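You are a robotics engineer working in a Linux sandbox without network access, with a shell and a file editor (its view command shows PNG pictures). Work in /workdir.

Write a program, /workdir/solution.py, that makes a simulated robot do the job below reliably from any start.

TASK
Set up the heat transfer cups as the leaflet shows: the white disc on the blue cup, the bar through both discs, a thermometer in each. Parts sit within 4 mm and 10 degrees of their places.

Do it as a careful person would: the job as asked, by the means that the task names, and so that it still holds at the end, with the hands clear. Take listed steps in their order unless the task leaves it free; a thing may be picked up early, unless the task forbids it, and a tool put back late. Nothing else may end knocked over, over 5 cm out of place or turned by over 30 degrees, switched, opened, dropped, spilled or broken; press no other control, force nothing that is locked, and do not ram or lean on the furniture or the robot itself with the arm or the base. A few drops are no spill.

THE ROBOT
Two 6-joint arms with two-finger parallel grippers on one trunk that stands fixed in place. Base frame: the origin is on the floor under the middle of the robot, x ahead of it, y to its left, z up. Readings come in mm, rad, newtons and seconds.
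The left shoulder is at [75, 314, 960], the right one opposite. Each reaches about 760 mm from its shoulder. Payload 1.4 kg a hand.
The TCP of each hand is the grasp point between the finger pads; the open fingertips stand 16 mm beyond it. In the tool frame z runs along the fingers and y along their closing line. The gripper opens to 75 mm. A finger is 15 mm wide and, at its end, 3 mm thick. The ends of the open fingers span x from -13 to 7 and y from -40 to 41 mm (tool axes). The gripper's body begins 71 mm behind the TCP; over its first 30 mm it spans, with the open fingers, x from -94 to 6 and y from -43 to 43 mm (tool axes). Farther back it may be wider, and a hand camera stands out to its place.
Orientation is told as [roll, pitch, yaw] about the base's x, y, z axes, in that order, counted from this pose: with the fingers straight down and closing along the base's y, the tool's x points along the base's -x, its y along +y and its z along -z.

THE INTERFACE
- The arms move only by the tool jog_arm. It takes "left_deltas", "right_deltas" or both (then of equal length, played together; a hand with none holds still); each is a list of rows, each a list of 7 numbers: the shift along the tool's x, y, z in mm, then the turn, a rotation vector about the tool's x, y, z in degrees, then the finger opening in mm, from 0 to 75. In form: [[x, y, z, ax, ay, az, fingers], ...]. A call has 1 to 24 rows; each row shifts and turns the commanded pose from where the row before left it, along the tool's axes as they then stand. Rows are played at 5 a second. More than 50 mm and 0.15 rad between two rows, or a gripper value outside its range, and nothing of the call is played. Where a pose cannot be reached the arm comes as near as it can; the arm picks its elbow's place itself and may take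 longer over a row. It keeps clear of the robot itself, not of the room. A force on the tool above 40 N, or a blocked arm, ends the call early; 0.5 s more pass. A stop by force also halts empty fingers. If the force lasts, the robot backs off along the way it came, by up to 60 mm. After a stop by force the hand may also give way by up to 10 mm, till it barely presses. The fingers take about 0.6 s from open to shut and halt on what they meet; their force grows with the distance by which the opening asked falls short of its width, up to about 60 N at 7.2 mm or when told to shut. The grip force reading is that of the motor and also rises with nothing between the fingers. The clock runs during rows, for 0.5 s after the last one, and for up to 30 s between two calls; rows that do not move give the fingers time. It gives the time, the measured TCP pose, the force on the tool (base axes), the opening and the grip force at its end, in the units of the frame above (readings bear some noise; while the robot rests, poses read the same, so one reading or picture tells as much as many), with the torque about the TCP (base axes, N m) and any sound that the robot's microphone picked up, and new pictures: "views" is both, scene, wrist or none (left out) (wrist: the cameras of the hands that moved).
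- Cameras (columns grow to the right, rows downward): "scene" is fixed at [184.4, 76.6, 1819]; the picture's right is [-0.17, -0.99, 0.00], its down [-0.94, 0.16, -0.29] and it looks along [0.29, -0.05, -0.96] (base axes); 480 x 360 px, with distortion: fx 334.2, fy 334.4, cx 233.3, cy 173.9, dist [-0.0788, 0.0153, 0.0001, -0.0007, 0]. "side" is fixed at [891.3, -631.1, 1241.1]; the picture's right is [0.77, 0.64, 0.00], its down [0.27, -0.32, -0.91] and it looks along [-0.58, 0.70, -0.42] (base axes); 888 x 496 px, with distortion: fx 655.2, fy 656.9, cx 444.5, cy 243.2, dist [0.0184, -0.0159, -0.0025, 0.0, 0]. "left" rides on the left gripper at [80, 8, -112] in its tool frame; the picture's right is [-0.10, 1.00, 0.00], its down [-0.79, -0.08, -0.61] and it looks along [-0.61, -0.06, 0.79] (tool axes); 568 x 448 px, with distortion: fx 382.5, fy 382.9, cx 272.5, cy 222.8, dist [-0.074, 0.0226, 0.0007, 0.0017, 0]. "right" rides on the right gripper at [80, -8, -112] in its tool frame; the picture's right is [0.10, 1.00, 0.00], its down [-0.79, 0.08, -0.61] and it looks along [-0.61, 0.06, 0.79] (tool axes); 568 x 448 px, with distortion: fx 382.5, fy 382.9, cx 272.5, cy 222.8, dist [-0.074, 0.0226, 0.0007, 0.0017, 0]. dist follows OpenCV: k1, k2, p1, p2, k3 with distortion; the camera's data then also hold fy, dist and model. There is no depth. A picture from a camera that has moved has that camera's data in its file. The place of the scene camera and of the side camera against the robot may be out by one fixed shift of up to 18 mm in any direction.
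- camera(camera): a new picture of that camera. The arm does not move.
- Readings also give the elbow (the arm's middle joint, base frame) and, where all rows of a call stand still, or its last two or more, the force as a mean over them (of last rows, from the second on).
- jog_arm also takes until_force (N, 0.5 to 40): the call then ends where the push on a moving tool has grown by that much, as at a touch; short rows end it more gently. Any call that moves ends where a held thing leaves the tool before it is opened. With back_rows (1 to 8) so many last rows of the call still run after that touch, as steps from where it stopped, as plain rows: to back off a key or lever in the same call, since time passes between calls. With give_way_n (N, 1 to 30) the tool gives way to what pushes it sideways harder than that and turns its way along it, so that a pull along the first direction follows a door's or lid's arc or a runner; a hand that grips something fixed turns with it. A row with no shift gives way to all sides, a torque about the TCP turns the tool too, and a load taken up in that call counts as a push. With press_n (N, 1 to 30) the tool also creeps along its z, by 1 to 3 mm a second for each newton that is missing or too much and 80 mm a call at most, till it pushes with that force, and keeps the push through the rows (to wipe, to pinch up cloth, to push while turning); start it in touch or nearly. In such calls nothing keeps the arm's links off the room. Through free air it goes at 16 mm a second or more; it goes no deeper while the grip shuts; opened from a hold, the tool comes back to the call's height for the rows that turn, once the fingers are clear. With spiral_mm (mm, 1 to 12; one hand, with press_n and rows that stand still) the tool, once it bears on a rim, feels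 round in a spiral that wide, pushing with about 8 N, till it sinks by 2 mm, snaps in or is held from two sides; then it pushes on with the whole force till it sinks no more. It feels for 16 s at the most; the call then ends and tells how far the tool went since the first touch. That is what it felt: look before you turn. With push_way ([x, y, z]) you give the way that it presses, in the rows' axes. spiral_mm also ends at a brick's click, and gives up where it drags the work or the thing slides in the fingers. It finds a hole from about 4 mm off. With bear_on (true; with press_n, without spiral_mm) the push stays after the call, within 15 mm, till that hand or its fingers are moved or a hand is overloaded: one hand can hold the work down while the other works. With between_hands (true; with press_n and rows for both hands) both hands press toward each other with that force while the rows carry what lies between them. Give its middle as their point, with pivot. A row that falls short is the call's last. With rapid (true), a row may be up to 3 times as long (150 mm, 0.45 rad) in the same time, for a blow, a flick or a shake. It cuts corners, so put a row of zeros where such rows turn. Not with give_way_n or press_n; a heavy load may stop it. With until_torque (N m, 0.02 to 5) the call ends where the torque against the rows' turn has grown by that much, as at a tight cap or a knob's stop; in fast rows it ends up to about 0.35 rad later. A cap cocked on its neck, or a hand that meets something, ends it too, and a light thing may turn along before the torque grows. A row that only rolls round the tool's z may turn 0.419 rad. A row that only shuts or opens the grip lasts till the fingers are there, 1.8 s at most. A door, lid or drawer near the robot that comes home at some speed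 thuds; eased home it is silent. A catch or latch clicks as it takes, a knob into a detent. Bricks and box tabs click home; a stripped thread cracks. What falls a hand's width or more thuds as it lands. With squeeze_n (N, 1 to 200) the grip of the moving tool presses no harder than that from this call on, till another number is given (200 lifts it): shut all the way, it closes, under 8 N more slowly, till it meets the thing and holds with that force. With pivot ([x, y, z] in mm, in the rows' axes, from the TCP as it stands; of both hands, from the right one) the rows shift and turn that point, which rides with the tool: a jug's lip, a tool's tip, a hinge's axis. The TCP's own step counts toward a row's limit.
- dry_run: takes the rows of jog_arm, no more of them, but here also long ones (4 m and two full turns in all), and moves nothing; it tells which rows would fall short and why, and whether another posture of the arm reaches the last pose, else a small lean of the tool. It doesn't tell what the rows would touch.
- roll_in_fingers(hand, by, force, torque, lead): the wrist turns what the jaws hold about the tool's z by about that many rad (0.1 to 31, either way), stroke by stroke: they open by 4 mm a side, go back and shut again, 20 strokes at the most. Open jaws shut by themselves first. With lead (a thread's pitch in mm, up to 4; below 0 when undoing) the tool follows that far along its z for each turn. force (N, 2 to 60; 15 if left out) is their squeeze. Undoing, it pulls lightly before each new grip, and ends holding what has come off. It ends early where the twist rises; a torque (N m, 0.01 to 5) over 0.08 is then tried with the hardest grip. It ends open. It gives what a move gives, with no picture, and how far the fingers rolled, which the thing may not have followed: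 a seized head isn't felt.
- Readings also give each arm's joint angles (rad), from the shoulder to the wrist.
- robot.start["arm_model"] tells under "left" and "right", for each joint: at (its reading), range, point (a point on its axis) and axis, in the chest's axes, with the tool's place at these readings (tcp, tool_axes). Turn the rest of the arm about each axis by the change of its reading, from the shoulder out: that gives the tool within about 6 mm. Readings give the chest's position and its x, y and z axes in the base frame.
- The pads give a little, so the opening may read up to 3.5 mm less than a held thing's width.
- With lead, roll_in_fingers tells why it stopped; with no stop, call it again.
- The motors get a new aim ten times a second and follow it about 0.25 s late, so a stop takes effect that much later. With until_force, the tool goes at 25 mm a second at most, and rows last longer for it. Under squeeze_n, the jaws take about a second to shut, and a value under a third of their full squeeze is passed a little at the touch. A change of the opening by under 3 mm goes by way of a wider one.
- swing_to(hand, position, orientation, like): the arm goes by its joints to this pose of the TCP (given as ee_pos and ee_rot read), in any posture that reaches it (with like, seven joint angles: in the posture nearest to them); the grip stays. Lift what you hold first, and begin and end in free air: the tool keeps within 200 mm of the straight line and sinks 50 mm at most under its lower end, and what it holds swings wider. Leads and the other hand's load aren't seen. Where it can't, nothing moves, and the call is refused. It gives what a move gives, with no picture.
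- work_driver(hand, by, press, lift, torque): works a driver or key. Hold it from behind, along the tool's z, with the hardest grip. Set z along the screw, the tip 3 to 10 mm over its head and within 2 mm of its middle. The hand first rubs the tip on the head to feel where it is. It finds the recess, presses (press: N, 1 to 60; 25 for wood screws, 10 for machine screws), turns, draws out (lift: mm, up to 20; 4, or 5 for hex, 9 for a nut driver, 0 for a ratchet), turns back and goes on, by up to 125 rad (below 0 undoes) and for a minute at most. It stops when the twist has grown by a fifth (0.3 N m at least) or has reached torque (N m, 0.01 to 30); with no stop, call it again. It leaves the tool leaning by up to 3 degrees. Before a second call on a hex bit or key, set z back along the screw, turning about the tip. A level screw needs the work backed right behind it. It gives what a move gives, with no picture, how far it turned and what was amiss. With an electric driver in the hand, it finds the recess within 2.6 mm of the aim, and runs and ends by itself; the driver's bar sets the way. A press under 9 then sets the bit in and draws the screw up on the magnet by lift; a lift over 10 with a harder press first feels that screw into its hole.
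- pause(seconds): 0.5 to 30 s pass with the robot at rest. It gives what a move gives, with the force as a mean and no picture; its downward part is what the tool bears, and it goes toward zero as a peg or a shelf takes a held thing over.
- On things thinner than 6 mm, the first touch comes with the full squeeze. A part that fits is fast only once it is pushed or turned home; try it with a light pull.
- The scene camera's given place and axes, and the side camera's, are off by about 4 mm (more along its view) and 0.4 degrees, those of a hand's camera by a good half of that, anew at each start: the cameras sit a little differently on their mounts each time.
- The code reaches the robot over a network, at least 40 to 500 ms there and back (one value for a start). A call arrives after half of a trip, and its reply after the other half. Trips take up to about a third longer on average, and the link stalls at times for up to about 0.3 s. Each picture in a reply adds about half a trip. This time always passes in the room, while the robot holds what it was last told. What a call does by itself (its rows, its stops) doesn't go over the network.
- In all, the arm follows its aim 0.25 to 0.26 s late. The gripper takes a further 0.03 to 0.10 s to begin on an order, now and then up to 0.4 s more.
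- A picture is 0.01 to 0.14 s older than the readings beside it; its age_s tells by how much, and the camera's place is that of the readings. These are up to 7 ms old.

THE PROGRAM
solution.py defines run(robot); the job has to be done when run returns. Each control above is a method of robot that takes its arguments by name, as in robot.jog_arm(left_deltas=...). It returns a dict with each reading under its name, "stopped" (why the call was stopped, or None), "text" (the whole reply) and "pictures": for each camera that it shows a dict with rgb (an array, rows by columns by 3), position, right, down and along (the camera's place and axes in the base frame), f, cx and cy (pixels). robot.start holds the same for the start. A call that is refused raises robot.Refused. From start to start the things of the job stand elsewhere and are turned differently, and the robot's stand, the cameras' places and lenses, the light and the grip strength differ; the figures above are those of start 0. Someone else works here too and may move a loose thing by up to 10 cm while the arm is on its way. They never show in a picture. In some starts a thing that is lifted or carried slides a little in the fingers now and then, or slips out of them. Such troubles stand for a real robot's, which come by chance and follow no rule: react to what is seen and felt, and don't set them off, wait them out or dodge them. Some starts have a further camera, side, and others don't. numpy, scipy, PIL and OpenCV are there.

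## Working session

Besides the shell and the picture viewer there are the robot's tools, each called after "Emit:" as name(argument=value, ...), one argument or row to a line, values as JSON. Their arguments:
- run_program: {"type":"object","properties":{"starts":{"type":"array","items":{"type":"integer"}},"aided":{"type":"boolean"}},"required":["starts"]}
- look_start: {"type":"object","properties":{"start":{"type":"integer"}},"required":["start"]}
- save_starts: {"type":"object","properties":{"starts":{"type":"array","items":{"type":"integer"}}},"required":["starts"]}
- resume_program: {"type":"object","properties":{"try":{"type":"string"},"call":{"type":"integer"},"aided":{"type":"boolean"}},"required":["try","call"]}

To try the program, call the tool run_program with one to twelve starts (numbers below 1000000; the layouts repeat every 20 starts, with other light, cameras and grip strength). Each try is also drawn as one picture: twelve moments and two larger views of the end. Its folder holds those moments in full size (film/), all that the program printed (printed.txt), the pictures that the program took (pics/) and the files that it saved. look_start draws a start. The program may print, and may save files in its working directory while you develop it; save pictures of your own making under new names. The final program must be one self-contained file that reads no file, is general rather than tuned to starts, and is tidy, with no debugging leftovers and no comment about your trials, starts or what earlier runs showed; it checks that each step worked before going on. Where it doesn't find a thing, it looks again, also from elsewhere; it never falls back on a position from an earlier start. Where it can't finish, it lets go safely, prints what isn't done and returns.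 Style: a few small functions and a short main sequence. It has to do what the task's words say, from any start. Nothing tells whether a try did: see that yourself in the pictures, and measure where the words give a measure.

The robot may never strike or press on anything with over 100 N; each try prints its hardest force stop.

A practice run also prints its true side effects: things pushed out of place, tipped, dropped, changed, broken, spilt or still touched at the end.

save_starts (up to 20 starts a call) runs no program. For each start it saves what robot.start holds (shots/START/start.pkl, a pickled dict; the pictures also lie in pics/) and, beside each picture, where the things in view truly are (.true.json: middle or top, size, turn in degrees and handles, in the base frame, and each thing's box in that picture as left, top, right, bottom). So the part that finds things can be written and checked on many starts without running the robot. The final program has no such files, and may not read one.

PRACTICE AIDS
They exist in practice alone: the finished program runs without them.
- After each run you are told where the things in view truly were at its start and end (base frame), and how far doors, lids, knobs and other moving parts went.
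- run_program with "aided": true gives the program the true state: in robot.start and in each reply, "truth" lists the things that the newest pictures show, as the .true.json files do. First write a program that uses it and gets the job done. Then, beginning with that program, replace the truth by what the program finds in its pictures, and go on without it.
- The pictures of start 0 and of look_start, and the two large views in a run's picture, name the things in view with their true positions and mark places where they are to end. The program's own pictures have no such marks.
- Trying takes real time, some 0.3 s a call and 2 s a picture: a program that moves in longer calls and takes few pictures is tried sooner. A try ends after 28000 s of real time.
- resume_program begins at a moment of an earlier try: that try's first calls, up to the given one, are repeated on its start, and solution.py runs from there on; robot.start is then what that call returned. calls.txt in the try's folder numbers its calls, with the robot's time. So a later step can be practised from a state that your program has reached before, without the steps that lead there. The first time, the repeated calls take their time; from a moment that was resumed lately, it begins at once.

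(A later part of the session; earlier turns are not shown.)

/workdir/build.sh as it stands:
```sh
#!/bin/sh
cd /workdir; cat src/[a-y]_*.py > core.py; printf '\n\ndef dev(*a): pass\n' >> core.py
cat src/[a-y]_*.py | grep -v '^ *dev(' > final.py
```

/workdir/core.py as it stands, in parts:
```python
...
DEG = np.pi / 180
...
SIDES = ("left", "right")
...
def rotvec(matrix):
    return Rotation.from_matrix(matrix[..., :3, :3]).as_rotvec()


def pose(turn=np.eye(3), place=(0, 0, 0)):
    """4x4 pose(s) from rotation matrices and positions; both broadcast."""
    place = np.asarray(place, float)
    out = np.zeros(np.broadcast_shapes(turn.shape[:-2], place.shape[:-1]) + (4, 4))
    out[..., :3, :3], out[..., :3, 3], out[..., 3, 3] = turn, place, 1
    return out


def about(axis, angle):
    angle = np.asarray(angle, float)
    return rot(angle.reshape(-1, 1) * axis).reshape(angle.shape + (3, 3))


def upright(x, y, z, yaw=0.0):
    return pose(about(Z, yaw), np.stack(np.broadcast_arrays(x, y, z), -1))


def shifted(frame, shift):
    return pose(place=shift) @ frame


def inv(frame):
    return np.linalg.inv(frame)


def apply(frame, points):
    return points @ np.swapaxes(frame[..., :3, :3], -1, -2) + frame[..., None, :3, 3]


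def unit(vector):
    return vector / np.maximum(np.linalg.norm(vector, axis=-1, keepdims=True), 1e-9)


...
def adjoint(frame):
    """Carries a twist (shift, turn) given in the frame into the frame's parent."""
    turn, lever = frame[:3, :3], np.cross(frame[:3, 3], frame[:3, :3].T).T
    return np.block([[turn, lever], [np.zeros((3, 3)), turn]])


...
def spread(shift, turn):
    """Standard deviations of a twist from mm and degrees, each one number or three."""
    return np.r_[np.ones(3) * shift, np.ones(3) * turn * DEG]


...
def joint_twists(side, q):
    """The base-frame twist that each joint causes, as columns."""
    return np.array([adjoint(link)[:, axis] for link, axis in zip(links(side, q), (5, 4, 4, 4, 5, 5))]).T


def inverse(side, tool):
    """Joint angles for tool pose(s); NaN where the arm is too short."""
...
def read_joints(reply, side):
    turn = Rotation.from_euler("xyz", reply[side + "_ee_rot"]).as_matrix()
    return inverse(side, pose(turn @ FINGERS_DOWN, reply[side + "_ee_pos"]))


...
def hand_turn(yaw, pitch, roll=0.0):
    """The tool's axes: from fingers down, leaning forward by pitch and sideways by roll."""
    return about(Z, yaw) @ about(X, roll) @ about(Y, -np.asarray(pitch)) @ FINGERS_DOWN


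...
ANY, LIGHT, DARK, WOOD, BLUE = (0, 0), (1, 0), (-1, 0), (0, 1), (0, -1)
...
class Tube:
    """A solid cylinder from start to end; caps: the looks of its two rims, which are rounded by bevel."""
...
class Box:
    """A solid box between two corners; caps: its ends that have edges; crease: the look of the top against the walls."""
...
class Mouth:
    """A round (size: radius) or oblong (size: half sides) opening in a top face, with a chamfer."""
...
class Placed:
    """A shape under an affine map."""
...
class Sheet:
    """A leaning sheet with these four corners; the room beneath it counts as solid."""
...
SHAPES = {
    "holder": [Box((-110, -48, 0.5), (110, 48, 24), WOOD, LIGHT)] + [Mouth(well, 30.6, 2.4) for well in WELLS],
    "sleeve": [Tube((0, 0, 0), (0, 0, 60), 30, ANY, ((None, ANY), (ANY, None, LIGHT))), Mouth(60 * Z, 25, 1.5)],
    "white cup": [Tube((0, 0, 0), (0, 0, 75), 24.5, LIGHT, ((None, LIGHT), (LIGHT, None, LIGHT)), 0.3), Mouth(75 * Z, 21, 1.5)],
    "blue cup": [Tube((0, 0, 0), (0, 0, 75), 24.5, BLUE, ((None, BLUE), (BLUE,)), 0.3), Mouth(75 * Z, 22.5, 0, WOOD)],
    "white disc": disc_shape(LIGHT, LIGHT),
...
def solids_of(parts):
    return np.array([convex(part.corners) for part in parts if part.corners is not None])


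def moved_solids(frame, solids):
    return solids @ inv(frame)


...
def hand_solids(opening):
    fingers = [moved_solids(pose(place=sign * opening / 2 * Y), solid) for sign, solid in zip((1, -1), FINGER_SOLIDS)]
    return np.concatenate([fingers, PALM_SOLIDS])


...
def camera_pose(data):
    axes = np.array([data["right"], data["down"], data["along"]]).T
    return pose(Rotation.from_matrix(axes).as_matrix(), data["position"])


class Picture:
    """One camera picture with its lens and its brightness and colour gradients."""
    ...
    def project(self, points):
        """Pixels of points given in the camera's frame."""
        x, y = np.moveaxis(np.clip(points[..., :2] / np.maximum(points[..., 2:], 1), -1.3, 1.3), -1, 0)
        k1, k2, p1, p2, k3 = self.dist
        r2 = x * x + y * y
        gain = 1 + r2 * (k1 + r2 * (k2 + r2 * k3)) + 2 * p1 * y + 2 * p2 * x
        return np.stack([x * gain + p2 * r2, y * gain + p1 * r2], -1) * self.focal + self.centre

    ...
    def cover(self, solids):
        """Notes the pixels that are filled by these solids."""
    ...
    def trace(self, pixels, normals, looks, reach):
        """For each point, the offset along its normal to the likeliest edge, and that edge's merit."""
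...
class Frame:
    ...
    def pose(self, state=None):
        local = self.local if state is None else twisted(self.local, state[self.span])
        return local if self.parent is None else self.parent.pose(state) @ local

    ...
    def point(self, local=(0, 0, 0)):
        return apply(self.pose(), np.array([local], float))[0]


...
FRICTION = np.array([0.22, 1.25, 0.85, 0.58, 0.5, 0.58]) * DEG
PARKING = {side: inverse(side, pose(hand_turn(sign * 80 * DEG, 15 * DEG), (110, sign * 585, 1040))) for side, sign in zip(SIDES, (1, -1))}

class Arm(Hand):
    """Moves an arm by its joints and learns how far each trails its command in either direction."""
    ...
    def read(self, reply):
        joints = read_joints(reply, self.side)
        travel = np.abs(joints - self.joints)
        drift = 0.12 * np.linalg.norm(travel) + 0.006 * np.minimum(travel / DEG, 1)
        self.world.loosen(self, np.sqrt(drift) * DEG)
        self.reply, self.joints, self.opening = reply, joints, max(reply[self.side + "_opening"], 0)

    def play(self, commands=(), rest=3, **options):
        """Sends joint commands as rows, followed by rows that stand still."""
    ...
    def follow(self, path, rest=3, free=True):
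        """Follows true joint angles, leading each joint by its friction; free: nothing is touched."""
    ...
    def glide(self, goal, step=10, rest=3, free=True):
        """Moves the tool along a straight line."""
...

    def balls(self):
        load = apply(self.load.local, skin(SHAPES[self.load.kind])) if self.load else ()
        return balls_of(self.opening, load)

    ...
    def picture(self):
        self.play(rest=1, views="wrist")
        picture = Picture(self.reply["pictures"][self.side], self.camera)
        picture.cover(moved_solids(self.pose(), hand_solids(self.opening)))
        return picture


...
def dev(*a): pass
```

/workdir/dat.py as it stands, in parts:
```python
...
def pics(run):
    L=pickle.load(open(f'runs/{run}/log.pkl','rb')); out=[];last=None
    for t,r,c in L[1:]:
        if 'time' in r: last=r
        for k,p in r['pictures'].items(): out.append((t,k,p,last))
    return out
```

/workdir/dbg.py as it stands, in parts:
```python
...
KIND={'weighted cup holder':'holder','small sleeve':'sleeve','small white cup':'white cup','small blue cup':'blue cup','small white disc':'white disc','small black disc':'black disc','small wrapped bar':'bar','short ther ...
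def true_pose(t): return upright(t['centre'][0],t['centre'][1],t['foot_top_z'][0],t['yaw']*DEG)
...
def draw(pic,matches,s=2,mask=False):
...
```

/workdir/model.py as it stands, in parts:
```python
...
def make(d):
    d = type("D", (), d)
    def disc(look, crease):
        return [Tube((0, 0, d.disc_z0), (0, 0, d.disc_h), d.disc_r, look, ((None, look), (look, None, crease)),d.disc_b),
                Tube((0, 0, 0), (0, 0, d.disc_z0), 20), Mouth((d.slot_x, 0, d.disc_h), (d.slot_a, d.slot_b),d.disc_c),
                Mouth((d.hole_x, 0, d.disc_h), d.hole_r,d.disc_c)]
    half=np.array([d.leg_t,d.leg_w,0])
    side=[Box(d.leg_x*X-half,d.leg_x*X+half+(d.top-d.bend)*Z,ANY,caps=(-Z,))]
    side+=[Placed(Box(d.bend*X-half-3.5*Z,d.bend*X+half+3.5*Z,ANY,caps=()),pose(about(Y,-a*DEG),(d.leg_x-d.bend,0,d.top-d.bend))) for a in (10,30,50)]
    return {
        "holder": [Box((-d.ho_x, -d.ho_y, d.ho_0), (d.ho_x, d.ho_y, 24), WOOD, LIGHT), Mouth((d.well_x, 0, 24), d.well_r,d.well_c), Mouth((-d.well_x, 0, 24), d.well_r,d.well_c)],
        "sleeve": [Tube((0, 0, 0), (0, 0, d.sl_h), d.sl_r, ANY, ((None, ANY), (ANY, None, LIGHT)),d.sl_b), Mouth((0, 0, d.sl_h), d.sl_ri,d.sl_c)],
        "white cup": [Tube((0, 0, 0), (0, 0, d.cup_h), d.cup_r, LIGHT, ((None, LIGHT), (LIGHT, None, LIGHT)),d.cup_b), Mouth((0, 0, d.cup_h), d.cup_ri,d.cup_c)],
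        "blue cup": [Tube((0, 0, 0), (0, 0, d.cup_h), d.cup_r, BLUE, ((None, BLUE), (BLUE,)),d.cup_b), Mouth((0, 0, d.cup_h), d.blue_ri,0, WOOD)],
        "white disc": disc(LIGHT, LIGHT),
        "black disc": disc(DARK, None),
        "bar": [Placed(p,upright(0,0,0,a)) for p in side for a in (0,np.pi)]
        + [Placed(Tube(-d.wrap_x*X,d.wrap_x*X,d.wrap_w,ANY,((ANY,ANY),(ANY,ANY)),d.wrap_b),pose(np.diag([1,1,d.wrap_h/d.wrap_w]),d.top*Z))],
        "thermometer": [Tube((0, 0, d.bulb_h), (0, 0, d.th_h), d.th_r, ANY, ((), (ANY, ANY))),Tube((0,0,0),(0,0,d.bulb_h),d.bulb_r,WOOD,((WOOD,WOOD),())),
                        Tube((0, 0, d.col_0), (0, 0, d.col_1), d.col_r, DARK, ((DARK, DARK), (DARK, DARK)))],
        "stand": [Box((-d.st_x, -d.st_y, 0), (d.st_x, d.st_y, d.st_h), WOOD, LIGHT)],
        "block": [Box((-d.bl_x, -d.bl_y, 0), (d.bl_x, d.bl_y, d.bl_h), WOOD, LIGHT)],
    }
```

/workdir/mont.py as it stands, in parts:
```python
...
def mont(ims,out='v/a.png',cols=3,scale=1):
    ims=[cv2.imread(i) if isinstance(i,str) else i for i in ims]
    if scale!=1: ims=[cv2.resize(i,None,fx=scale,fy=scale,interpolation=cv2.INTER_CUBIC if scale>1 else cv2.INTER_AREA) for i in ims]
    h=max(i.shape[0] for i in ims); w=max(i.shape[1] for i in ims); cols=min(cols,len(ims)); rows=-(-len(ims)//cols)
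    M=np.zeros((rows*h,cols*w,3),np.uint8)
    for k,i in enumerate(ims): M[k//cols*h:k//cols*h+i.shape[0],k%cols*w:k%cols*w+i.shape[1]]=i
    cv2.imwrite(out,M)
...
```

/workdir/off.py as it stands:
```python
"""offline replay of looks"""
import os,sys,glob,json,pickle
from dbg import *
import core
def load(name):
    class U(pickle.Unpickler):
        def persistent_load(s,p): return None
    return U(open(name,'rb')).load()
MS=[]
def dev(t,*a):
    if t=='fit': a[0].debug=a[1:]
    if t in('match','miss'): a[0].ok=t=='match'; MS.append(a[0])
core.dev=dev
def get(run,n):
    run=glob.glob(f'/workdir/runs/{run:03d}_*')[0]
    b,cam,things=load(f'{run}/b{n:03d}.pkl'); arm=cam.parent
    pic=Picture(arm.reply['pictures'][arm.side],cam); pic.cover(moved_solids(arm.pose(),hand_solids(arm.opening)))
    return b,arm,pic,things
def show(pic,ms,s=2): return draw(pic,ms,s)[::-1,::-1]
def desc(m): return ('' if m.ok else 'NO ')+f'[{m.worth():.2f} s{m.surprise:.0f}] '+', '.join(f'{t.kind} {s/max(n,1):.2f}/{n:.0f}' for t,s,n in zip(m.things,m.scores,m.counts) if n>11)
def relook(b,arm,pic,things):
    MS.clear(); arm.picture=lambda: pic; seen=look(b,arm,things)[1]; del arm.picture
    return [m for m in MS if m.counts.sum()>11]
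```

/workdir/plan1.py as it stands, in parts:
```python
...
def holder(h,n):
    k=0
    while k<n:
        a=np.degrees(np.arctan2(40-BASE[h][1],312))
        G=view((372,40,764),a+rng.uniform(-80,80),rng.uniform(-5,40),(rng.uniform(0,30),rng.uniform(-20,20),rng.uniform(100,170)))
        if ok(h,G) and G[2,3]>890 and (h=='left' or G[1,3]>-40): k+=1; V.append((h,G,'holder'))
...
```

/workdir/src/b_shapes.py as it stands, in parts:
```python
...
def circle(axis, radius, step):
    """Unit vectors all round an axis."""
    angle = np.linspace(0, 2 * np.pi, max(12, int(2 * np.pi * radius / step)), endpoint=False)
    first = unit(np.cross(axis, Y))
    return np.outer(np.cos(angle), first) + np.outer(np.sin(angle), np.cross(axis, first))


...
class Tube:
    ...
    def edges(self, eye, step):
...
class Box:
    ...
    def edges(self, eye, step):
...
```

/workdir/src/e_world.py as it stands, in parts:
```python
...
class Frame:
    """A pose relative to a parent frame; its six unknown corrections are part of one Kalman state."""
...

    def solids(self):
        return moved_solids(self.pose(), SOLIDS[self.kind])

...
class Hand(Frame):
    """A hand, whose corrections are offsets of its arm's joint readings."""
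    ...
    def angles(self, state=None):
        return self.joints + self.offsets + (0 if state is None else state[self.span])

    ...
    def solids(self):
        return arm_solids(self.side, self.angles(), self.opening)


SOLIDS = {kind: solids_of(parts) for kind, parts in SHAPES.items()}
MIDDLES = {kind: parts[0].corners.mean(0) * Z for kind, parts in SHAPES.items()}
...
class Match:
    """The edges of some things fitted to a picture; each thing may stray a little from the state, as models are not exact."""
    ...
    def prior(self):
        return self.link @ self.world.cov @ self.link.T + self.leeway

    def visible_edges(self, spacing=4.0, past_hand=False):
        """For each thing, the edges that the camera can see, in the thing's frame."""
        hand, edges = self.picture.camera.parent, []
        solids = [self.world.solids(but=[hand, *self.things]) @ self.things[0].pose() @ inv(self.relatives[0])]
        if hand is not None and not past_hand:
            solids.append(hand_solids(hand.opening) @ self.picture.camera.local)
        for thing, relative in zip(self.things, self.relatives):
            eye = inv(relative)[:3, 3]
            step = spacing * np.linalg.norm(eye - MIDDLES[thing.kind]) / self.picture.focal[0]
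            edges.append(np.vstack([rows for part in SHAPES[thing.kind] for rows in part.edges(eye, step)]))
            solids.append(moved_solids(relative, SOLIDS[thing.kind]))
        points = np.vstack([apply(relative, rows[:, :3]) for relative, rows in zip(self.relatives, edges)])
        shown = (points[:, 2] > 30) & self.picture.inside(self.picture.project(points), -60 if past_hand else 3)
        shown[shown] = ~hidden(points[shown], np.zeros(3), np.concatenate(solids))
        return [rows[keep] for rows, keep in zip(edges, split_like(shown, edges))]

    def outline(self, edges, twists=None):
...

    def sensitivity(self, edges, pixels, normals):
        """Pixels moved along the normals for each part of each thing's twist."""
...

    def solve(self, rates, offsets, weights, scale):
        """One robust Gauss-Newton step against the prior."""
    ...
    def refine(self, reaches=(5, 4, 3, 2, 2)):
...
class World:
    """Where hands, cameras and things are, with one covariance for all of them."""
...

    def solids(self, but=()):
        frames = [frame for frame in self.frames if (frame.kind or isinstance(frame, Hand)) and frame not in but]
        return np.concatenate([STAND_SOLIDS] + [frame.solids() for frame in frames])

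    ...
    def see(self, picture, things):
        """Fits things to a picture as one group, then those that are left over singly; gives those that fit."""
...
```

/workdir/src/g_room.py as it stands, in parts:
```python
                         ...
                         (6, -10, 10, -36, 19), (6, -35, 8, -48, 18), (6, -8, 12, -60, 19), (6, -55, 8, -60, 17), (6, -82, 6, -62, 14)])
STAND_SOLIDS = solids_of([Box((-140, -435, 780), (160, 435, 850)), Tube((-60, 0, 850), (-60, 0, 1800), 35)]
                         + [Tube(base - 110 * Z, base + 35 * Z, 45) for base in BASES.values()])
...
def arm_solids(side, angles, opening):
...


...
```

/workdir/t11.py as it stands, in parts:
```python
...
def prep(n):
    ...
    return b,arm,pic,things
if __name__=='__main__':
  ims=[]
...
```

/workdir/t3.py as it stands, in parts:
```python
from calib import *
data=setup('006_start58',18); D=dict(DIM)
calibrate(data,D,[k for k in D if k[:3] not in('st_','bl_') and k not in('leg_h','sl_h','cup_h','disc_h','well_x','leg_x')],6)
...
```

View /workdir/v/a.png

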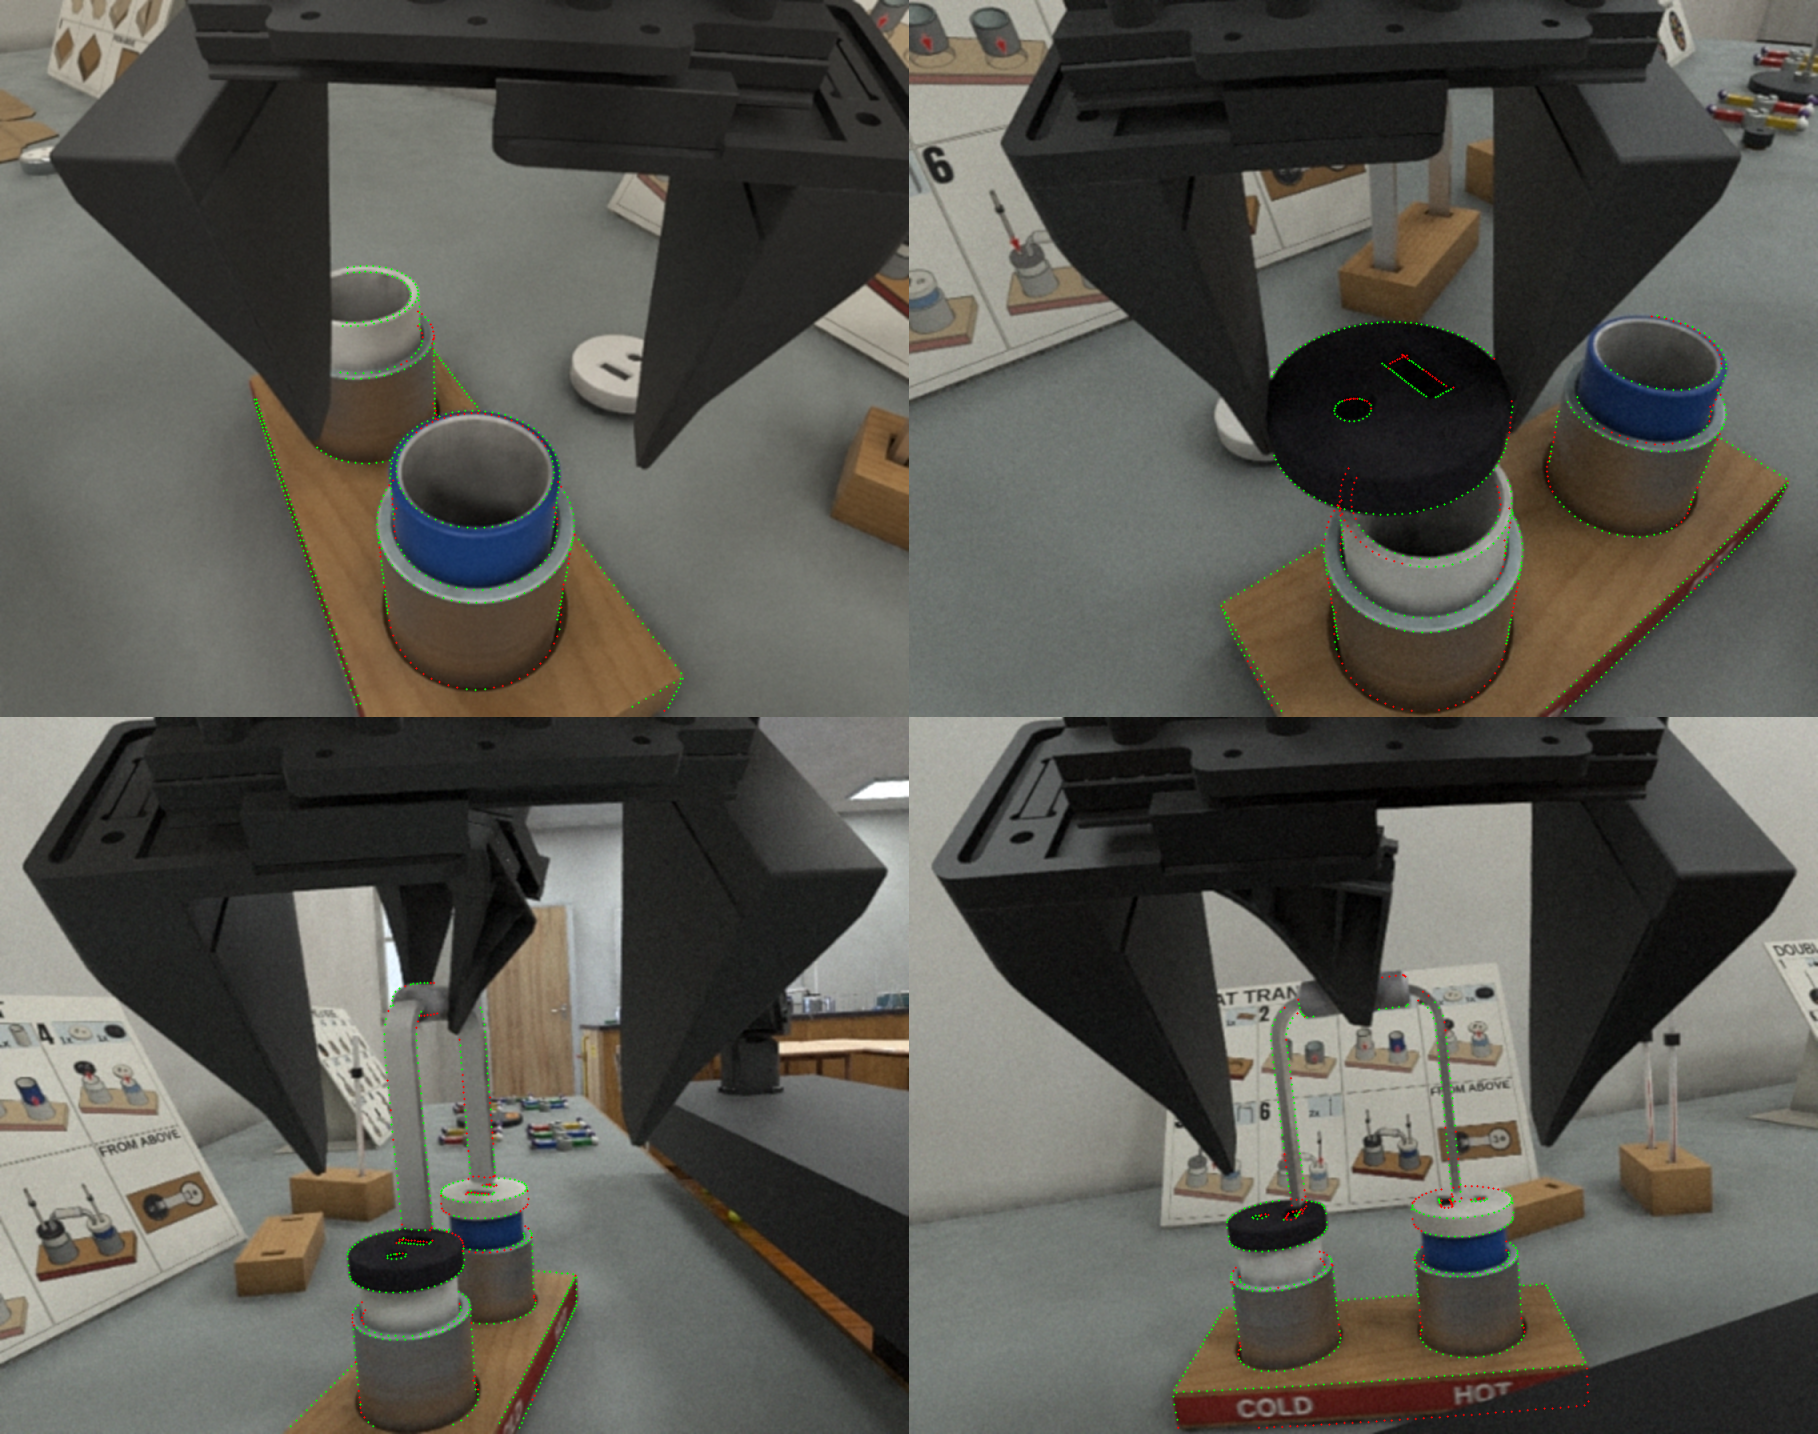

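```bash
cd /workdir && cat > t12.py <<'E'
from t11 import *
b,arm,pic,things=prep(14); ms=relook(b,arm,pic,things); a=show(pic,[m for m in ms if m.ok],6)[1300:2300,1300:2200]
print([ (t.kind,t.local[:3,3]) for t in b.things if t.parent])
ims=[a]
for n in (31,32):
    b,arm,pic,things=prep(n); ms=relook(b,arm,pic,things); im=draw(pic,[],2); print(pic.camera.point(),b.holder.point())
    for x,z,c in ((160,850,(0,255,0)),(140,850,(255,0,0)),(160,870,(0,0,255)),(160,780,(0,255,255))):
        P=np.array([(x,y,z) for y in np.arange(-435,435,5)],float); Q=apply(inv(pic.camera.pose()),P); 
        for p in pic.project(Q[Q[:,2]>20]): cv2.circle(im,tuple((p*2).astype(int)),2,c,-1)
    ims.append(cv2.convertScaleAbs(im[::-1,::-1],alpha=1.5))
mont(ims,cols=3,scale=.7)
E
python t12.py
```

```text
[('blue cup', array([ 0.15, -0.1 ,  6.2 ])), ('black disc', array([ 1.51, -0.1 , 22.12])), ('sleeve', array([-54.57,  -0.18,  10.15])), ('sleeve', array([54.86, -0.05,  9.97])), ('white cup', array([ 0.1 , -0.19,  6.15])), ('bar', array([-0.18,  0.22,  7.97])), ('thermometer', array([ 0., 32.,  8.])), ('thermometer', array([  0., -32.,   8.]))]
[345.79 386.3  956.63] [382.31  40.54 739.73]
[ 44.2  116.27 956.21] [381.48  41.08 739.75]
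```

View /workdir/v/a.png

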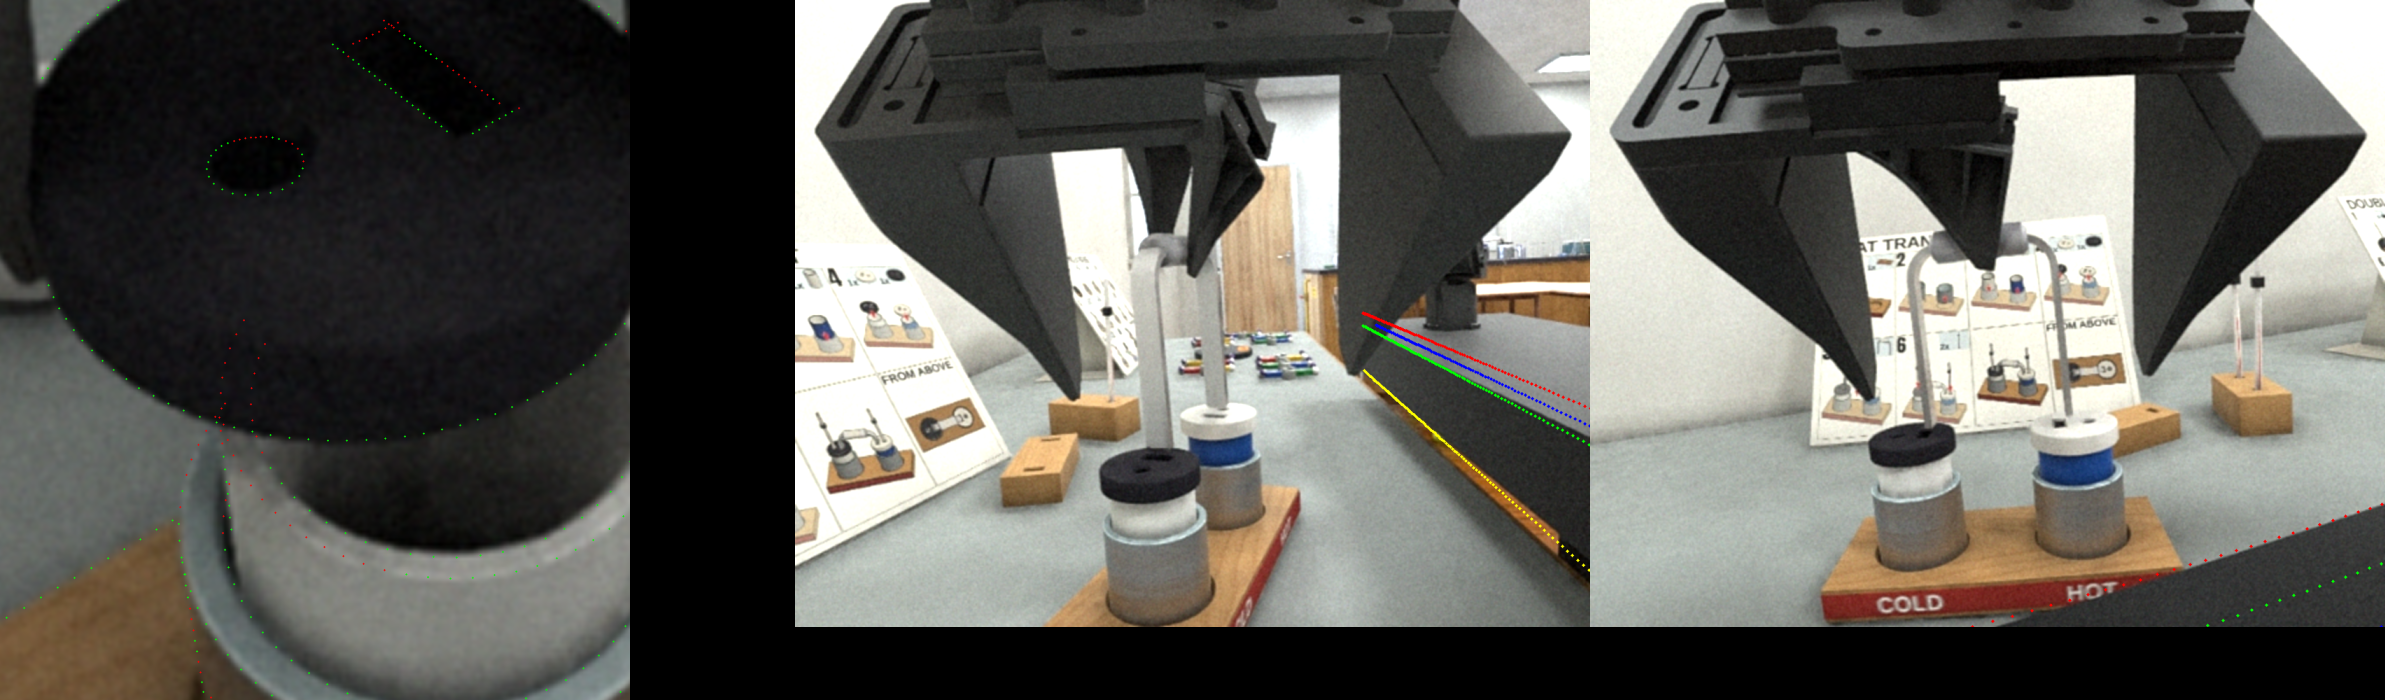

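```bash
cd /workdir && python - <<'E'
s=open('src/e_world.py').read()
s=s.replace('''    def solids(self):
        return moved_solids(self.pose(), SOLIDS[self.kind])''','''    def solids(self, state=None):
        return moved_solids(self.pose(state), SOLIDS[self.kind])''')
s=s.replace('''    def solids(self):
        return arm_solids(self.side, self.angles(), self.opening)''','''    def solids(self, state=None):
        return arm_solids(self.side, self.angles(state), self.opening)''')
s=s.replace("def solids(self, but=()):","def solids(self, but=(), state=None):").replace("[frame.solids() for frame in frames]","[frame.solids(state) for frame in frames]")
s=s.replace("solids = [self.world.solids(but=[hand, *self.things]) @ self.things[0].pose() @ inv(self.relatives[0])]","solids = [self.world.solids([hand, *self.things], self.state) @ self.picture.camera.pose(self.state)]")
open('src/e_world.py','w').write(s)
s=open('src/g_room.py').read()
s=s.replace("Box((-140, -435, 780), (160, 435, 850))","Box((-140, -435, 780), (166, 435, 858))")
open('src/g_room.py','w').write(s)
E
./build.sh; cat > calib.py <<'E'
from off import *
import model,t11,dat,tr
def setshapes(D):
    core.SHAPES.update(model.make(D)); core.SOLIDS.update({k:solids_of(p) for k,p in core.SHAPES.items()})
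def data006():
    out=[]
    for tag,h,p,rd in dat.pics('006_start58'):
        if h not in SIDES or tag in('hand','op'): continue
        w=World(); hand=Hand(w,h,np.full(6,2.2*DEG)); hand.joints=read_joints(rd,h)
        cam=Frame(w,hand,inv(hand.pose())@camera_pose(p),spread(1.7,.25))
        th=[Frame(w,None,true_pose(t),spread((.4,.4,.05),(.05,.05,.4)) if KIND[t['name']] not in('bar','thermometer') else spread(1,1.5),KIND[t['name']]) for t in tr.things(18) if KIND.get(t['name']) in SHAPES and 'leaf' not in t['name']]
        pic=Picture(p,cam); pic.cover(moved_solids(hand.pose(),hand_solids(75)))
        k={'wdisc':'white disc','kdisc':'black disc','wcup':'white cup','bcup':'blue cup','th':'thermometer','bar':'stand'}.get(tag,tag)
        cov=w.cov.copy(); seen=[]
        for t in sorted(th,key=lambda t:(t.kind!=k,t.kind not in('holder','stand','block'),np.linalg.norm(t.point()-hand.point()))):
            if np.linalg.norm(t.point()-cam.point())<400: seen+=w.see(pic,[t])
        w.cov=cov; pic.maps={}
        if seen: out.append((w,pic,seen))
    return out
def data010():
    out=[]
    for n in [1,5,6,7,8,9,10,11,12,13,14,15,17,18,19,20,22,23,24,25,26,27,28,29,30,31,32,37,38,39,40]:
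        b,arm,pic,things=t11.prep(n); cov=b.world.cov.copy(); ms=relook(b,arm,pic,things); b.world.cov=cov; pic.maps={}
        out.append((b.world,pic,list({t for m in ms if m.ok for t in m.things})))
    return out
def calibrate(data,D,keys,iters=6):
  n=len(keys); D0=dict(D)
  for it in range(iters):
    setshapes(D); H=np.eye(n)/1.; g=np.array([D0[k]-D[k] for k in keys]); alts=[model.make({**D,k:D[k]+.002}) for k in keys]; stats={}
    for w,pic,things in data:
        m=Match(w,pic,things,getattr(pic,'state',None)).refine((3,2)); pic.state=m.state; pic.m=m
        E=m.visible_edges(); px,nr=m.outline(E); off,me=pic.trace(px,nr,np.vstack(E)[:,9:],3 if it<2 else 2); R=m.sensitivity(E,px,nr); Js=np.zeros((len(px),n)); at=0
        for t,rel,e in zip(things,m.relatives,E):
            sl=slice(at,at+len(e)); at+=len(e)
            if not len(e): continue
            eye=inv(rel)[:3,3]; step=4*np.linalg.norm(eye-MIDDLES[t.kind])/pic.focal[0]
            al=np.vstack([r for p in core.SHAPES[t.kind] for r in p.edges(eye,step)]); idx=np.abs(e[:,None,:3]-al[None,:,:3]).sum(2).argmin(1)
            for j,S in enumerate(alts):
                a2=np.vstack([r for p in S[t.kind] for r in p.edges(eye,step)])
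                if len(a2)==len(al) and 0<np.abs(a2[idx,:3]-al[idx,:3]).max()<.02: Js[sl,j]=((pic.project(apply(rel,a2[idx,:3]))-px[sl])*nr[sl]).sum(1)*500
            if len(e)>30: stats.setdefault(t.kind,[]).append(np.mean((me/(1+(off/1.2)**4))[sl]))
        W=me/(1+(off/(1.8 if it<2 else 1))**2)**2/.64; P=m.prior(); wanted=off+R@(m.link@m.state+m.strays.ravel())
        A=R.T*W@R; K=P@np.linalg.inv(np.eye(len(P))+A@P); B=Js.T*W@R
        H+=Js.T*W@Js-B@K@B.T; g+=Js.T@(W*wanted)-B@K@(R.T@(W*wanted))
    for k,d in zip(keys,np.linalg.solve(H,g)): D[k]+=d
    print({k:(len(v),round(float(np.mean(v)),2)) for k,v in stats.items()},flush=True)
  print(', '.join(f'{k}={D[k]:.2f}({s:.2f})' for k,s in zip(keys,np.sqrt(np.diag(np.linalg.inv(H))))))
if __name__=='__main__':
    D=dict(model.DIM); setshapes(D); data=data006()+data010()
    calibrate(data,D,[k for k in D if k not in('sl_h','cup_h','disc_h','ho_x')],5)
E
export OMP_NUM_THREADS=1 OPENBLAS_NUM_THREADS=1; time python calib.py
```

```text
{'white disc': (37, 0.87), 'stand': (11, 0.91), 'holder': (46, 0.86), 'white cup': (17, 0.84), 'sleeve': (36, 0.72), 'black disc': (16, 0.75), 'blue cup': (20, 0.72), 'bar': (14, 0.64), 'thermometer': (15, 0.79), 'block': (4, 0.91)}
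{'white disc': (37, 0.89), 'stand': (11, 0.91), 'holder': (46, 0.88), 'white cup': (17, 0.86), 'sleeve': (36, 0.77), 'black disc': (16, 0.8), 'blue cup': (20, 0.76), 'bar': (14, 0.65), 'thermometer': (15, 0.79), 'block': (4, 0.91)}
{'white disc': (37, 0.89), 'stand': (11, 0.91), 'holder': (46, 0.88), 'white cup': (17, 0.86), 'sleeve': (36, 0.78), 'black disc': (16, 0.8), 'blue cup': (20, 0.76), 'bar': (14, 0.66), 'thermometer': (15, 0.79), 'block': (4, 0.91)}
{'white disc': (37, 0.89), 'stand': (11, 0.91), 'holder': (46, 0.88), 'white cup': (17, 0.86), 'sleeve': (36, 0.77), 'black disc': (16, 0.8), 'blue cup': (20, 0.76), 'bar': (14, 0.67), 'thermometer': (15, 0.79), 'block': (4, 0.91)}
{'white disc': (37, 0.89), 'stand': (11, 0.91), 'holder': (46, 0.88), 'white cup': (17, 0.86), 'sleeve': (36, 0.78), 'black disc': (16, 0.8), 'blue cup': (20, 0.76), 'bar': (14, 0.67), 'thermometer': (15, 0.79), 'block': (4, 0.91)}
ho_y=48.17(0.02), ho_0=2.73(0.09), well_x=54.99(0.02), well_r=30.77(0.02), well_c=2.00(0.04), sl_r=30.03(0.04), sl_ri=25.59(0.04), sl_c=-0.06(0.06), sl_b=-0.12(0.03), cup_r=24.59(0.03), cup_ri=21.09(0.04), cup_c=0.77(0.06), cup_b=0.17(0.02), blue_ri=22.19(0.04), disc_r=28.89(0.04), disc_z0=7.84(0.08), disc_b=0.16(0.03), slot_x=9.05(0.03), slot_a=3.22(0.02), slot_b=8.74(0.04), hole_x=-9.95(0.04), hole_r=3.81(0.02), disc_c=0.70(0.04), leg_x=46.14(0.13), leg_t=2.50(0.03), leg_w=8.03(0.04), bend=20.89(0.21), top=118.63(0.33), wrap_x=30.10(0.21), wrap_h=9.87(0.07), wrap_w=13.32(0.05), wrap_b=0.83(0.10), th_r=3.65(0.02), col_0=151.05(0.38), col_1=160.98(0.37), col_r=7.31(0.05), th_h=199.03(0.42), bulb_r=2.50(1.00), bulb_h=10.00(1.00), st_x=62.13(0.14), st_y=27.99(0.09), st_h=29.43(0.11), bl_x=27.98(0.10), bl_y=55.03(0.22), bl_h=44.67(0.22)
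real	3m0.424s
user	2m57.237s
sys	0m2.248s
```

```bash
cd /workdir && cat > src/c_parts.py <<'E'


# ---------------------------------------------------------------- the kit, each thing from the middle of its foot

WELLS = np.array([(-55, 0, 24), (55, 0, 24)])
SLOT, HOLE = np.array([9, 0, 19]), np.array([-10, 0, 19])
LEG, BLOCK_HOLE, RACK_FLOOR = 46, 32, 8


def disc_shape(look, crease):
    return [Tube(7.85 * Z, 19 * Z, 28.9, look, ((None, look), (look, None, crease)), 0.15),
            Tube(0 * Z, 7.85 * Z, 20), Mouth(SLOT, (3.2, 8.75), 0.7), Mouth(HOLE, 3.8, 0.7)]


def bar_shape():
    bend = Box((18.5, -8, -3.5), (23.5, 8, 3.5), ANY, caps=())
    side = [Box((LEG - 2.5, -8, 0), (LEG + 2.5, 8, 97.7), ANY, caps=(-Z,))]
    side += [Placed(bend, pose(about(Y, -angle * DEG), (LEG - 21, 0, 97.7))) for angle in (10, 30, 50)]
    wrapping = Tube(-30 * X, 30 * X, 13.3, ANY, ((ANY, ANY), (ANY, ANY)), 0.8)
    return ([Placed(piece, upright(0, 0, 0, yaw)) for piece in side for yaw in (0, np.pi)]
            + [Placed(wrapping, pose(np.diag([1, 1, 0.74]), 118.7 * Z))])


SHAPES = {
    "holder": [Box((-110, -48.15, 2.7), (110, 48.15, 24), WOOD, LIGHT)] + [Mouth(well, 30.75, 2) for well in WELLS],
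    "sleeve": [Tube(0 * Z, 60 * Z, 30.05, ANY, ((None, ANY), (ANY, None, LIGHT))), Mouth(60 * Z, 25.6, 0)],
    "white cup": [Tube(0 * Z, 75 * Z, 24.6, LIGHT, ((None, LIGHT), (LIGHT, None, LIGHT)), 0.15), Mouth(75 * Z, 21.1, 0.8)],
    "blue cup": [Tube(0 * Z, 75 * Z, 24.6, BLUE, ((None, BLUE), (BLUE,)), 0.15), Mouth(75 * Z, 22.2, 0, WOOD)],
    "white disc": disc_shape(LIGHT, LIGHT),
    "black disc": disc_shape(DARK, None),
    "bar": bar_shape(),
    "thermometer": [Tube(10 * Z, 199 * Z, 3.65, ANY, ((), (ANY, ANY))), Tube(0 * Z, 10 * Z, 2.5, WOOD, ((WOOD, WOOD), ())),
                    Tube(151 * Z, 161 * Z, 7.3, DARK, ((DARK, DARK), (DARK, DARK)))],
    "stand": [Box((-62, -28, 0), (62, 28, 29.6), WOOD, LIGHT)],
    "block": [Box((-28, -55, 0), (28, 55, 44.7), WOOD, LIGHT)],
    "leaflet": [Sheet([(-210, -96, 2), (210, -96, 2), (210, 94, 265), (-210, 94, 265)], LIGHT)],
}
E
python - <<'E'
s=open('/workdir/src/h_arm.py').read()
s=s.replace('''PARKING =''','''JITTER = np.array([0.08, 0.12, 0.15, 0.13, 0.15, 0.15]) * DEG
JOINT_SETS = np.indices((2,) * 6).reshape(6, -1).T[1:]
PARKING =''')
s=s.replace('''    def balls(self):''','''    def rates(self, frame):
        """The twist that each joint gives to a frame on the tool, in that frame's axes."""
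        return adjoint(inv(self.pose() @ frame)) @ joint_twists(self.side, self.angles())

    def trim(self, goal, frame, weights, tolerance, tries):
        """Corrects the pose of a frame on the tool; as joints stick and slip, as few as possible are turned.

        An error along the shoulder's own arc counts little, for the shoulder alone makes the last approach."""
        for _ in range(tries):
            offset, rates = inv(self.pose() @ frame) @ goal, self.rates(frame)
            arc, upward = unit(weights * rates[:, 1]), np.where(rates[2] < -20, -1, 1)
            metric = (np.eye(6) - 0.72 * np.outer(arc, arc)) * weights
            rates, miss = metric @ rates, metric @ np.r_[offset[:3, 3], rotvec(offset)]
            dev("trim", self, miss)
            if np.linalg.norm(miss) < tolerance:
                return
            sets = rates * JOINT_SETS[:, None]
            turns = np.linalg.solve(sets.swapaxes(1, 2) @ sets + 150 * np.eye(6), (miss @ sets)[..., None])[..., 0]
            best = np.argmin(((turns @ rates.T - miss) ** 2).sum(1) + 0.6 * ((sets * JITTER) ** 2).sum((1, 2)))
            end, run_up = self.angles() + turns[best], 0.6 * DEG * upward * JOINT_SETS[best]
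            self.follow([end + run_up, end + run_up, end + run_up / 2, end], rest=1)

    def relax(self):
        """Commands each joint to where it is, so that it neither pushes nor is about to slip."""
        self.play([self.joints + self.lags.mean(0)], rest=0)

    def balls(self):''')
s=s.replace("0.006 * np.minimum","0.003 * np.minimum")
open('/workdir/src/h_arm.py','w').write(s)
E
./build.sh; cat > plan3.py <<'E'
import core
from core import *
import pickle
np.set_printoptions(precision=1,suppress=True,linewidth=170)
def run(robot):
    w=World(); a=Arm(w,robot,'right'); rng=np.random.default_rng(1); out=[]
    core.dev=lambda t,*x: out.append(np.linalg.norm(x[1]))
    for yaw,pitch,p,L,wy in ((30,25,(380,-120,1060),184,3),(30,25,(380,-120,1060),120,46),(0,40,(560,-250,1080),184,3),(50,10,(300,-150,1000),15,20)):
        T=pose(hand_turn(yaw*DEG,pitch*DEG),p); foot=inv(T)@upright(p[0],p[1],p[2]-L)
        a.follow(np.linspace(a.joints,inverse('right',shifted(T,18*Z)),14)[1:],rest=4)
        for k in range(4):
            G=shifted(T,rng.normal(size=3)*2); a.glide(shifted(G,18*Z),6); a.glide(G,6); out.clear(); a.relax()
            a.trim(G@foot,foot,np.array([1,1,1,25,25,wy]),.7,8)
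            p0=(a.pose()@foot)[:3,3]; q=a.angles(); r=a.rates(foot)[:,1]; s0=q[1]; res=[]
            for d in (3.5,7,10.5):
                q=a.angles(); q[1]=s0-d/r[2]; a.follow([q],2,False); m=(a.pose()@foot)[:3,3]-p0; res.append(np.r_[m[:2]-r[:2]/r[2]*m[2],m[2]])
            print(L,np.array(out),*res)
E
```

```text
(no output)
```

Emit:
run_program(
  starts=[58],
)

```text
start 58: the program ran to its end; ended at 266 s after 144 calls; force stops 0; side effects: none; picture: runs/012_start58/film.png
truly, at the start (base frame, mm): weighted cup holder middle [372.0, 40.0, 752.0], turned -109.0 degrees; small sleeve middle [534.0, 194.0, 770.0], turned -177.0 degrees; small white cup middle [375.0, 219.0, 777.0], turned -141.0 degrees; small black disc middle [539.0, 445.0, 749.0], turned -106.0 degrees; small sleeve middle [244.0, 250.0, 770.0], turned 71.0 degrees; small blue cup middle [354.0, -152.0, 777.0], turned 95.0 degrees; small white disc middle [520.0, 33.0, 749.0], turned 178.0 degrees; small wrapped bar middle [548.0, -147.0, 812.0], turned -81.0 degrees; short thermometer middle [505.0, -302.0, 848.0], turned -113.0 degrees; short thermometer middle [565.0, -325.0, 848.0], turned -113.0 degrees; green and blue rung middle [245.0, -590.0, 753.0], turned -176.0 degrees; thumb nut middle [385.0, -590.0, 749.0], turned -90.0 degrees; green and blue rung middle [245.0, -665.0, 753.0], turned -4.0 degrees; red and yellow rung middle [400.0, -665.0, 753.0], turned 3.0 degrees; drilled block middle [535.0, -311.0, 762.0], turned -113.0 degrees; red and yellow rung middle [245.0, -740.0, 753.0], turned 6.0 degrees
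truly, at the end (base frame, mm): weighted cup holder middle [372.0, 40.0, 752.0], turned -109.0 degrees; small sleeve middle [534.0, 194.0, 770.0], turned -177.0 degrees; small white cup middle [375.0, 219.0, 777.0], turned -141.0 degrees; small black disc middle [539.0, 445.0, 749.0], turned -106.0 degrees; small sleeve middle [244.0, 250.0, 770.0], turned 71.0 degrees; small blue cup middle [354.0, -152.0, 777.0], turned 95.0 degrees; small white disc middle [520.0, 33.0, 749.0], turned 178.0 degrees; small wrapped bar middle [548.0, -147.0, 812.0], turned -81.0 degrees; short thermometer middle [505.0, -302.0, 848.0], turned -113.0 degrees; short thermometer middle [565.0, -325.0, 848.0], turned -113.0 degrees; bar stand middle [548.0, -147.0, 755.0], turned -81.0 degrees; drilled block middle [535.0, -311.0, 762.0], turned -113.0 degrees
184 [2.  0.1] [-0.  -0.1 -4. ] [-0.  -0.2 -8.1] [  0.1  -0.8 -10.5]
184 [1.9 0.6] [ 0.3 -0.1 -3.9] [ 0.4 -0.5 -8.5] [ 1.2 -0.4 -9.5]
184 [1.3 4.8 0.1] [-0.6 -0.6 -5.8] [-0.8 -0.3 -9.8] [ -0.9  -0.6 -10.3]
184 [3.4 0.7] [ 0.2 -0.2 -3.5] [-0.1 -0.3 -5.9] [-0.2 -0.6 -9.4]
120 [0.7] [-0.   0.1 -3. ] [ 0.1 -0.  -6. ] [ -0.    0.  -10.9]
120 [0.9 0.8 2.  2.  1.3 0.6] [-0.3 -0.5 -4.6] [-0.7 -0.9 -8.6] [ -3.2  -2.4 -12.6]
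120 [1.4 0.8 1.4 1.4 1.7 0.4] [-0.1 -0.5 -3.4] [ 0.  -0.6 -8.2] [-0.8 -1.3 -9.5]
120 [0.7] [-0.1 -0.1 -0.8] [ 0.2 -0.2 -5.9] [ -0.2  -0.  -11.7]
184 [0.8 1.5 1.8 1.  0.6] [-0.3  0.2 -4.4] [-0.3  0.4 -4.7] [ -0.3  -0.3 -10.7]
184 [1.3 3.  6.4 1.1 0.6] [-0.1 -0.5 -0.3] [-0.4 -0.9 -6.1] [ -0.4  -0.8 -10.5]
184 [2.8 1.5 0.8 2.3 2.7 0.9 1.7 3.3] [-0.1  0.6 -6.8] [-0.1  0.5 -6.9] [ 1.5  0.7 -8.1]
184 [3.  1.3 0.4] [ 0.3 -1.  -5. ] [ 0.3 -0.7 -5.3] [-0.2 -0.8 -8.9]
15 [1.1 1.3 1.3 1.1 1.4 0.7 0.8 0.9] [-0.   0.5 -4.1] [ 0.3  0.1 -7.6] [  0.7   0.6 -11.5]
15 [1.  1.5 0.7 0.5] [-0.2 -0.1 -3.7] [-0.4 -0.  -6.6] [ 0.   0.  -9.5]
15 [0.4] [-0.3  0.6 -4.3] [-0.4  0.5 -6.2] [ -0.6   0.8 -10.6]
15 [0.4] [-0.3  0.4 -4. ] [ 0.1 -0.1 -5.7] [-0.  -0.1 -9.9]
```

```bash
cd /workdir; cat runs/012_start58/printed.txt
```

```text
184 [2.  0.1] [-0.  -0.1 -4. ] [-0.  -0.2 -8.1] [  0.1  -0.8 -10.5]
184 [1.9 0.6] [ 0.3 -0.1 -3.9] [ 0.4 -0.5 -8.5] [ 1.2 -0.4 -9.5]
184 [1.3 4.8 0.1] [-0.6 -0.6 -5.8] [-0.8 -0.3 -9.8] [ -0.9  -0.6 -10.3]
184 [3.4 0.7] [ 0.2 -0.2 -3.5] [-0.1 -0.3 -5.9] [-0.2 -0.6 -9.4]
120 [0.7] [-0.   0.1 -3. ] [ 0.1 -0.  -6. ] [ -0.    0.  -10.9]
120 [0.9 0.8 2.  2.  1.3 0.6] [-0.3 -0.5 -4.6] [-0.7 -0.9 -8.6] [ -3.2  -2.4 -12.6]
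120 [1.4 0.8 1.4 1.4 1.7 0.4] [-0.1 -0.5 -3.4] [ 0.  -0.6 -8.2] [-0.8 -1.3 -9.5]
120 [0.7] [-0.1 -0.1 -0.8] [ 0.2 -0.2 -5.9] [ -0.2  -0.  -11.7]
184 [0.8 1.5 1.8 1.  0.6] [-0.3  0.2 -4.4] [-0.3  0.4 -4.7] [ -0.3  -0.3 -10.7]
184 [1.3 3.  6.4 1.1 0.6] [-0.1 -0.5 -0.3] [-0.4 -0.9 -6.1] [ -0.4  -0.8 -10.5]
184 [2.8 1.5 0.8 2.3 2.7 0.9 1.7 3.3] [-0.1  0.6 -6.8] [-0.1  0.5 -6.9] [ 1.5  0.7 -8.1]
184 [3.  1.3 0.4] [ 0.3 -1.  -5. ] [ 0.3 -0.7 -5.3] [-0.2 -0.8 -8.9]
15 [1.1 1.3 1.3 1.1 1.4 0.7 0.8 0.9] [-0.   0.5 -4.1] [ 0.3  0.1 -7.6] [  0.7   0.6 -11.5]
15 [1.  1.5 0.7 0.5] [-0.2 -0.1 -3.7] [-0.4 -0.  -6.6] [ 0.   0.  -9.5]
15 [0.4] [-0.3  0.6 -4.3] [-0.4  0.5 -6.2] [ -0.6   0.8 -10.6]
15 [0.4] [-0.3  0.4 -4. ] [ 0.1 -0.1 -5.7] [-0.  -0.1 -9.9]
```

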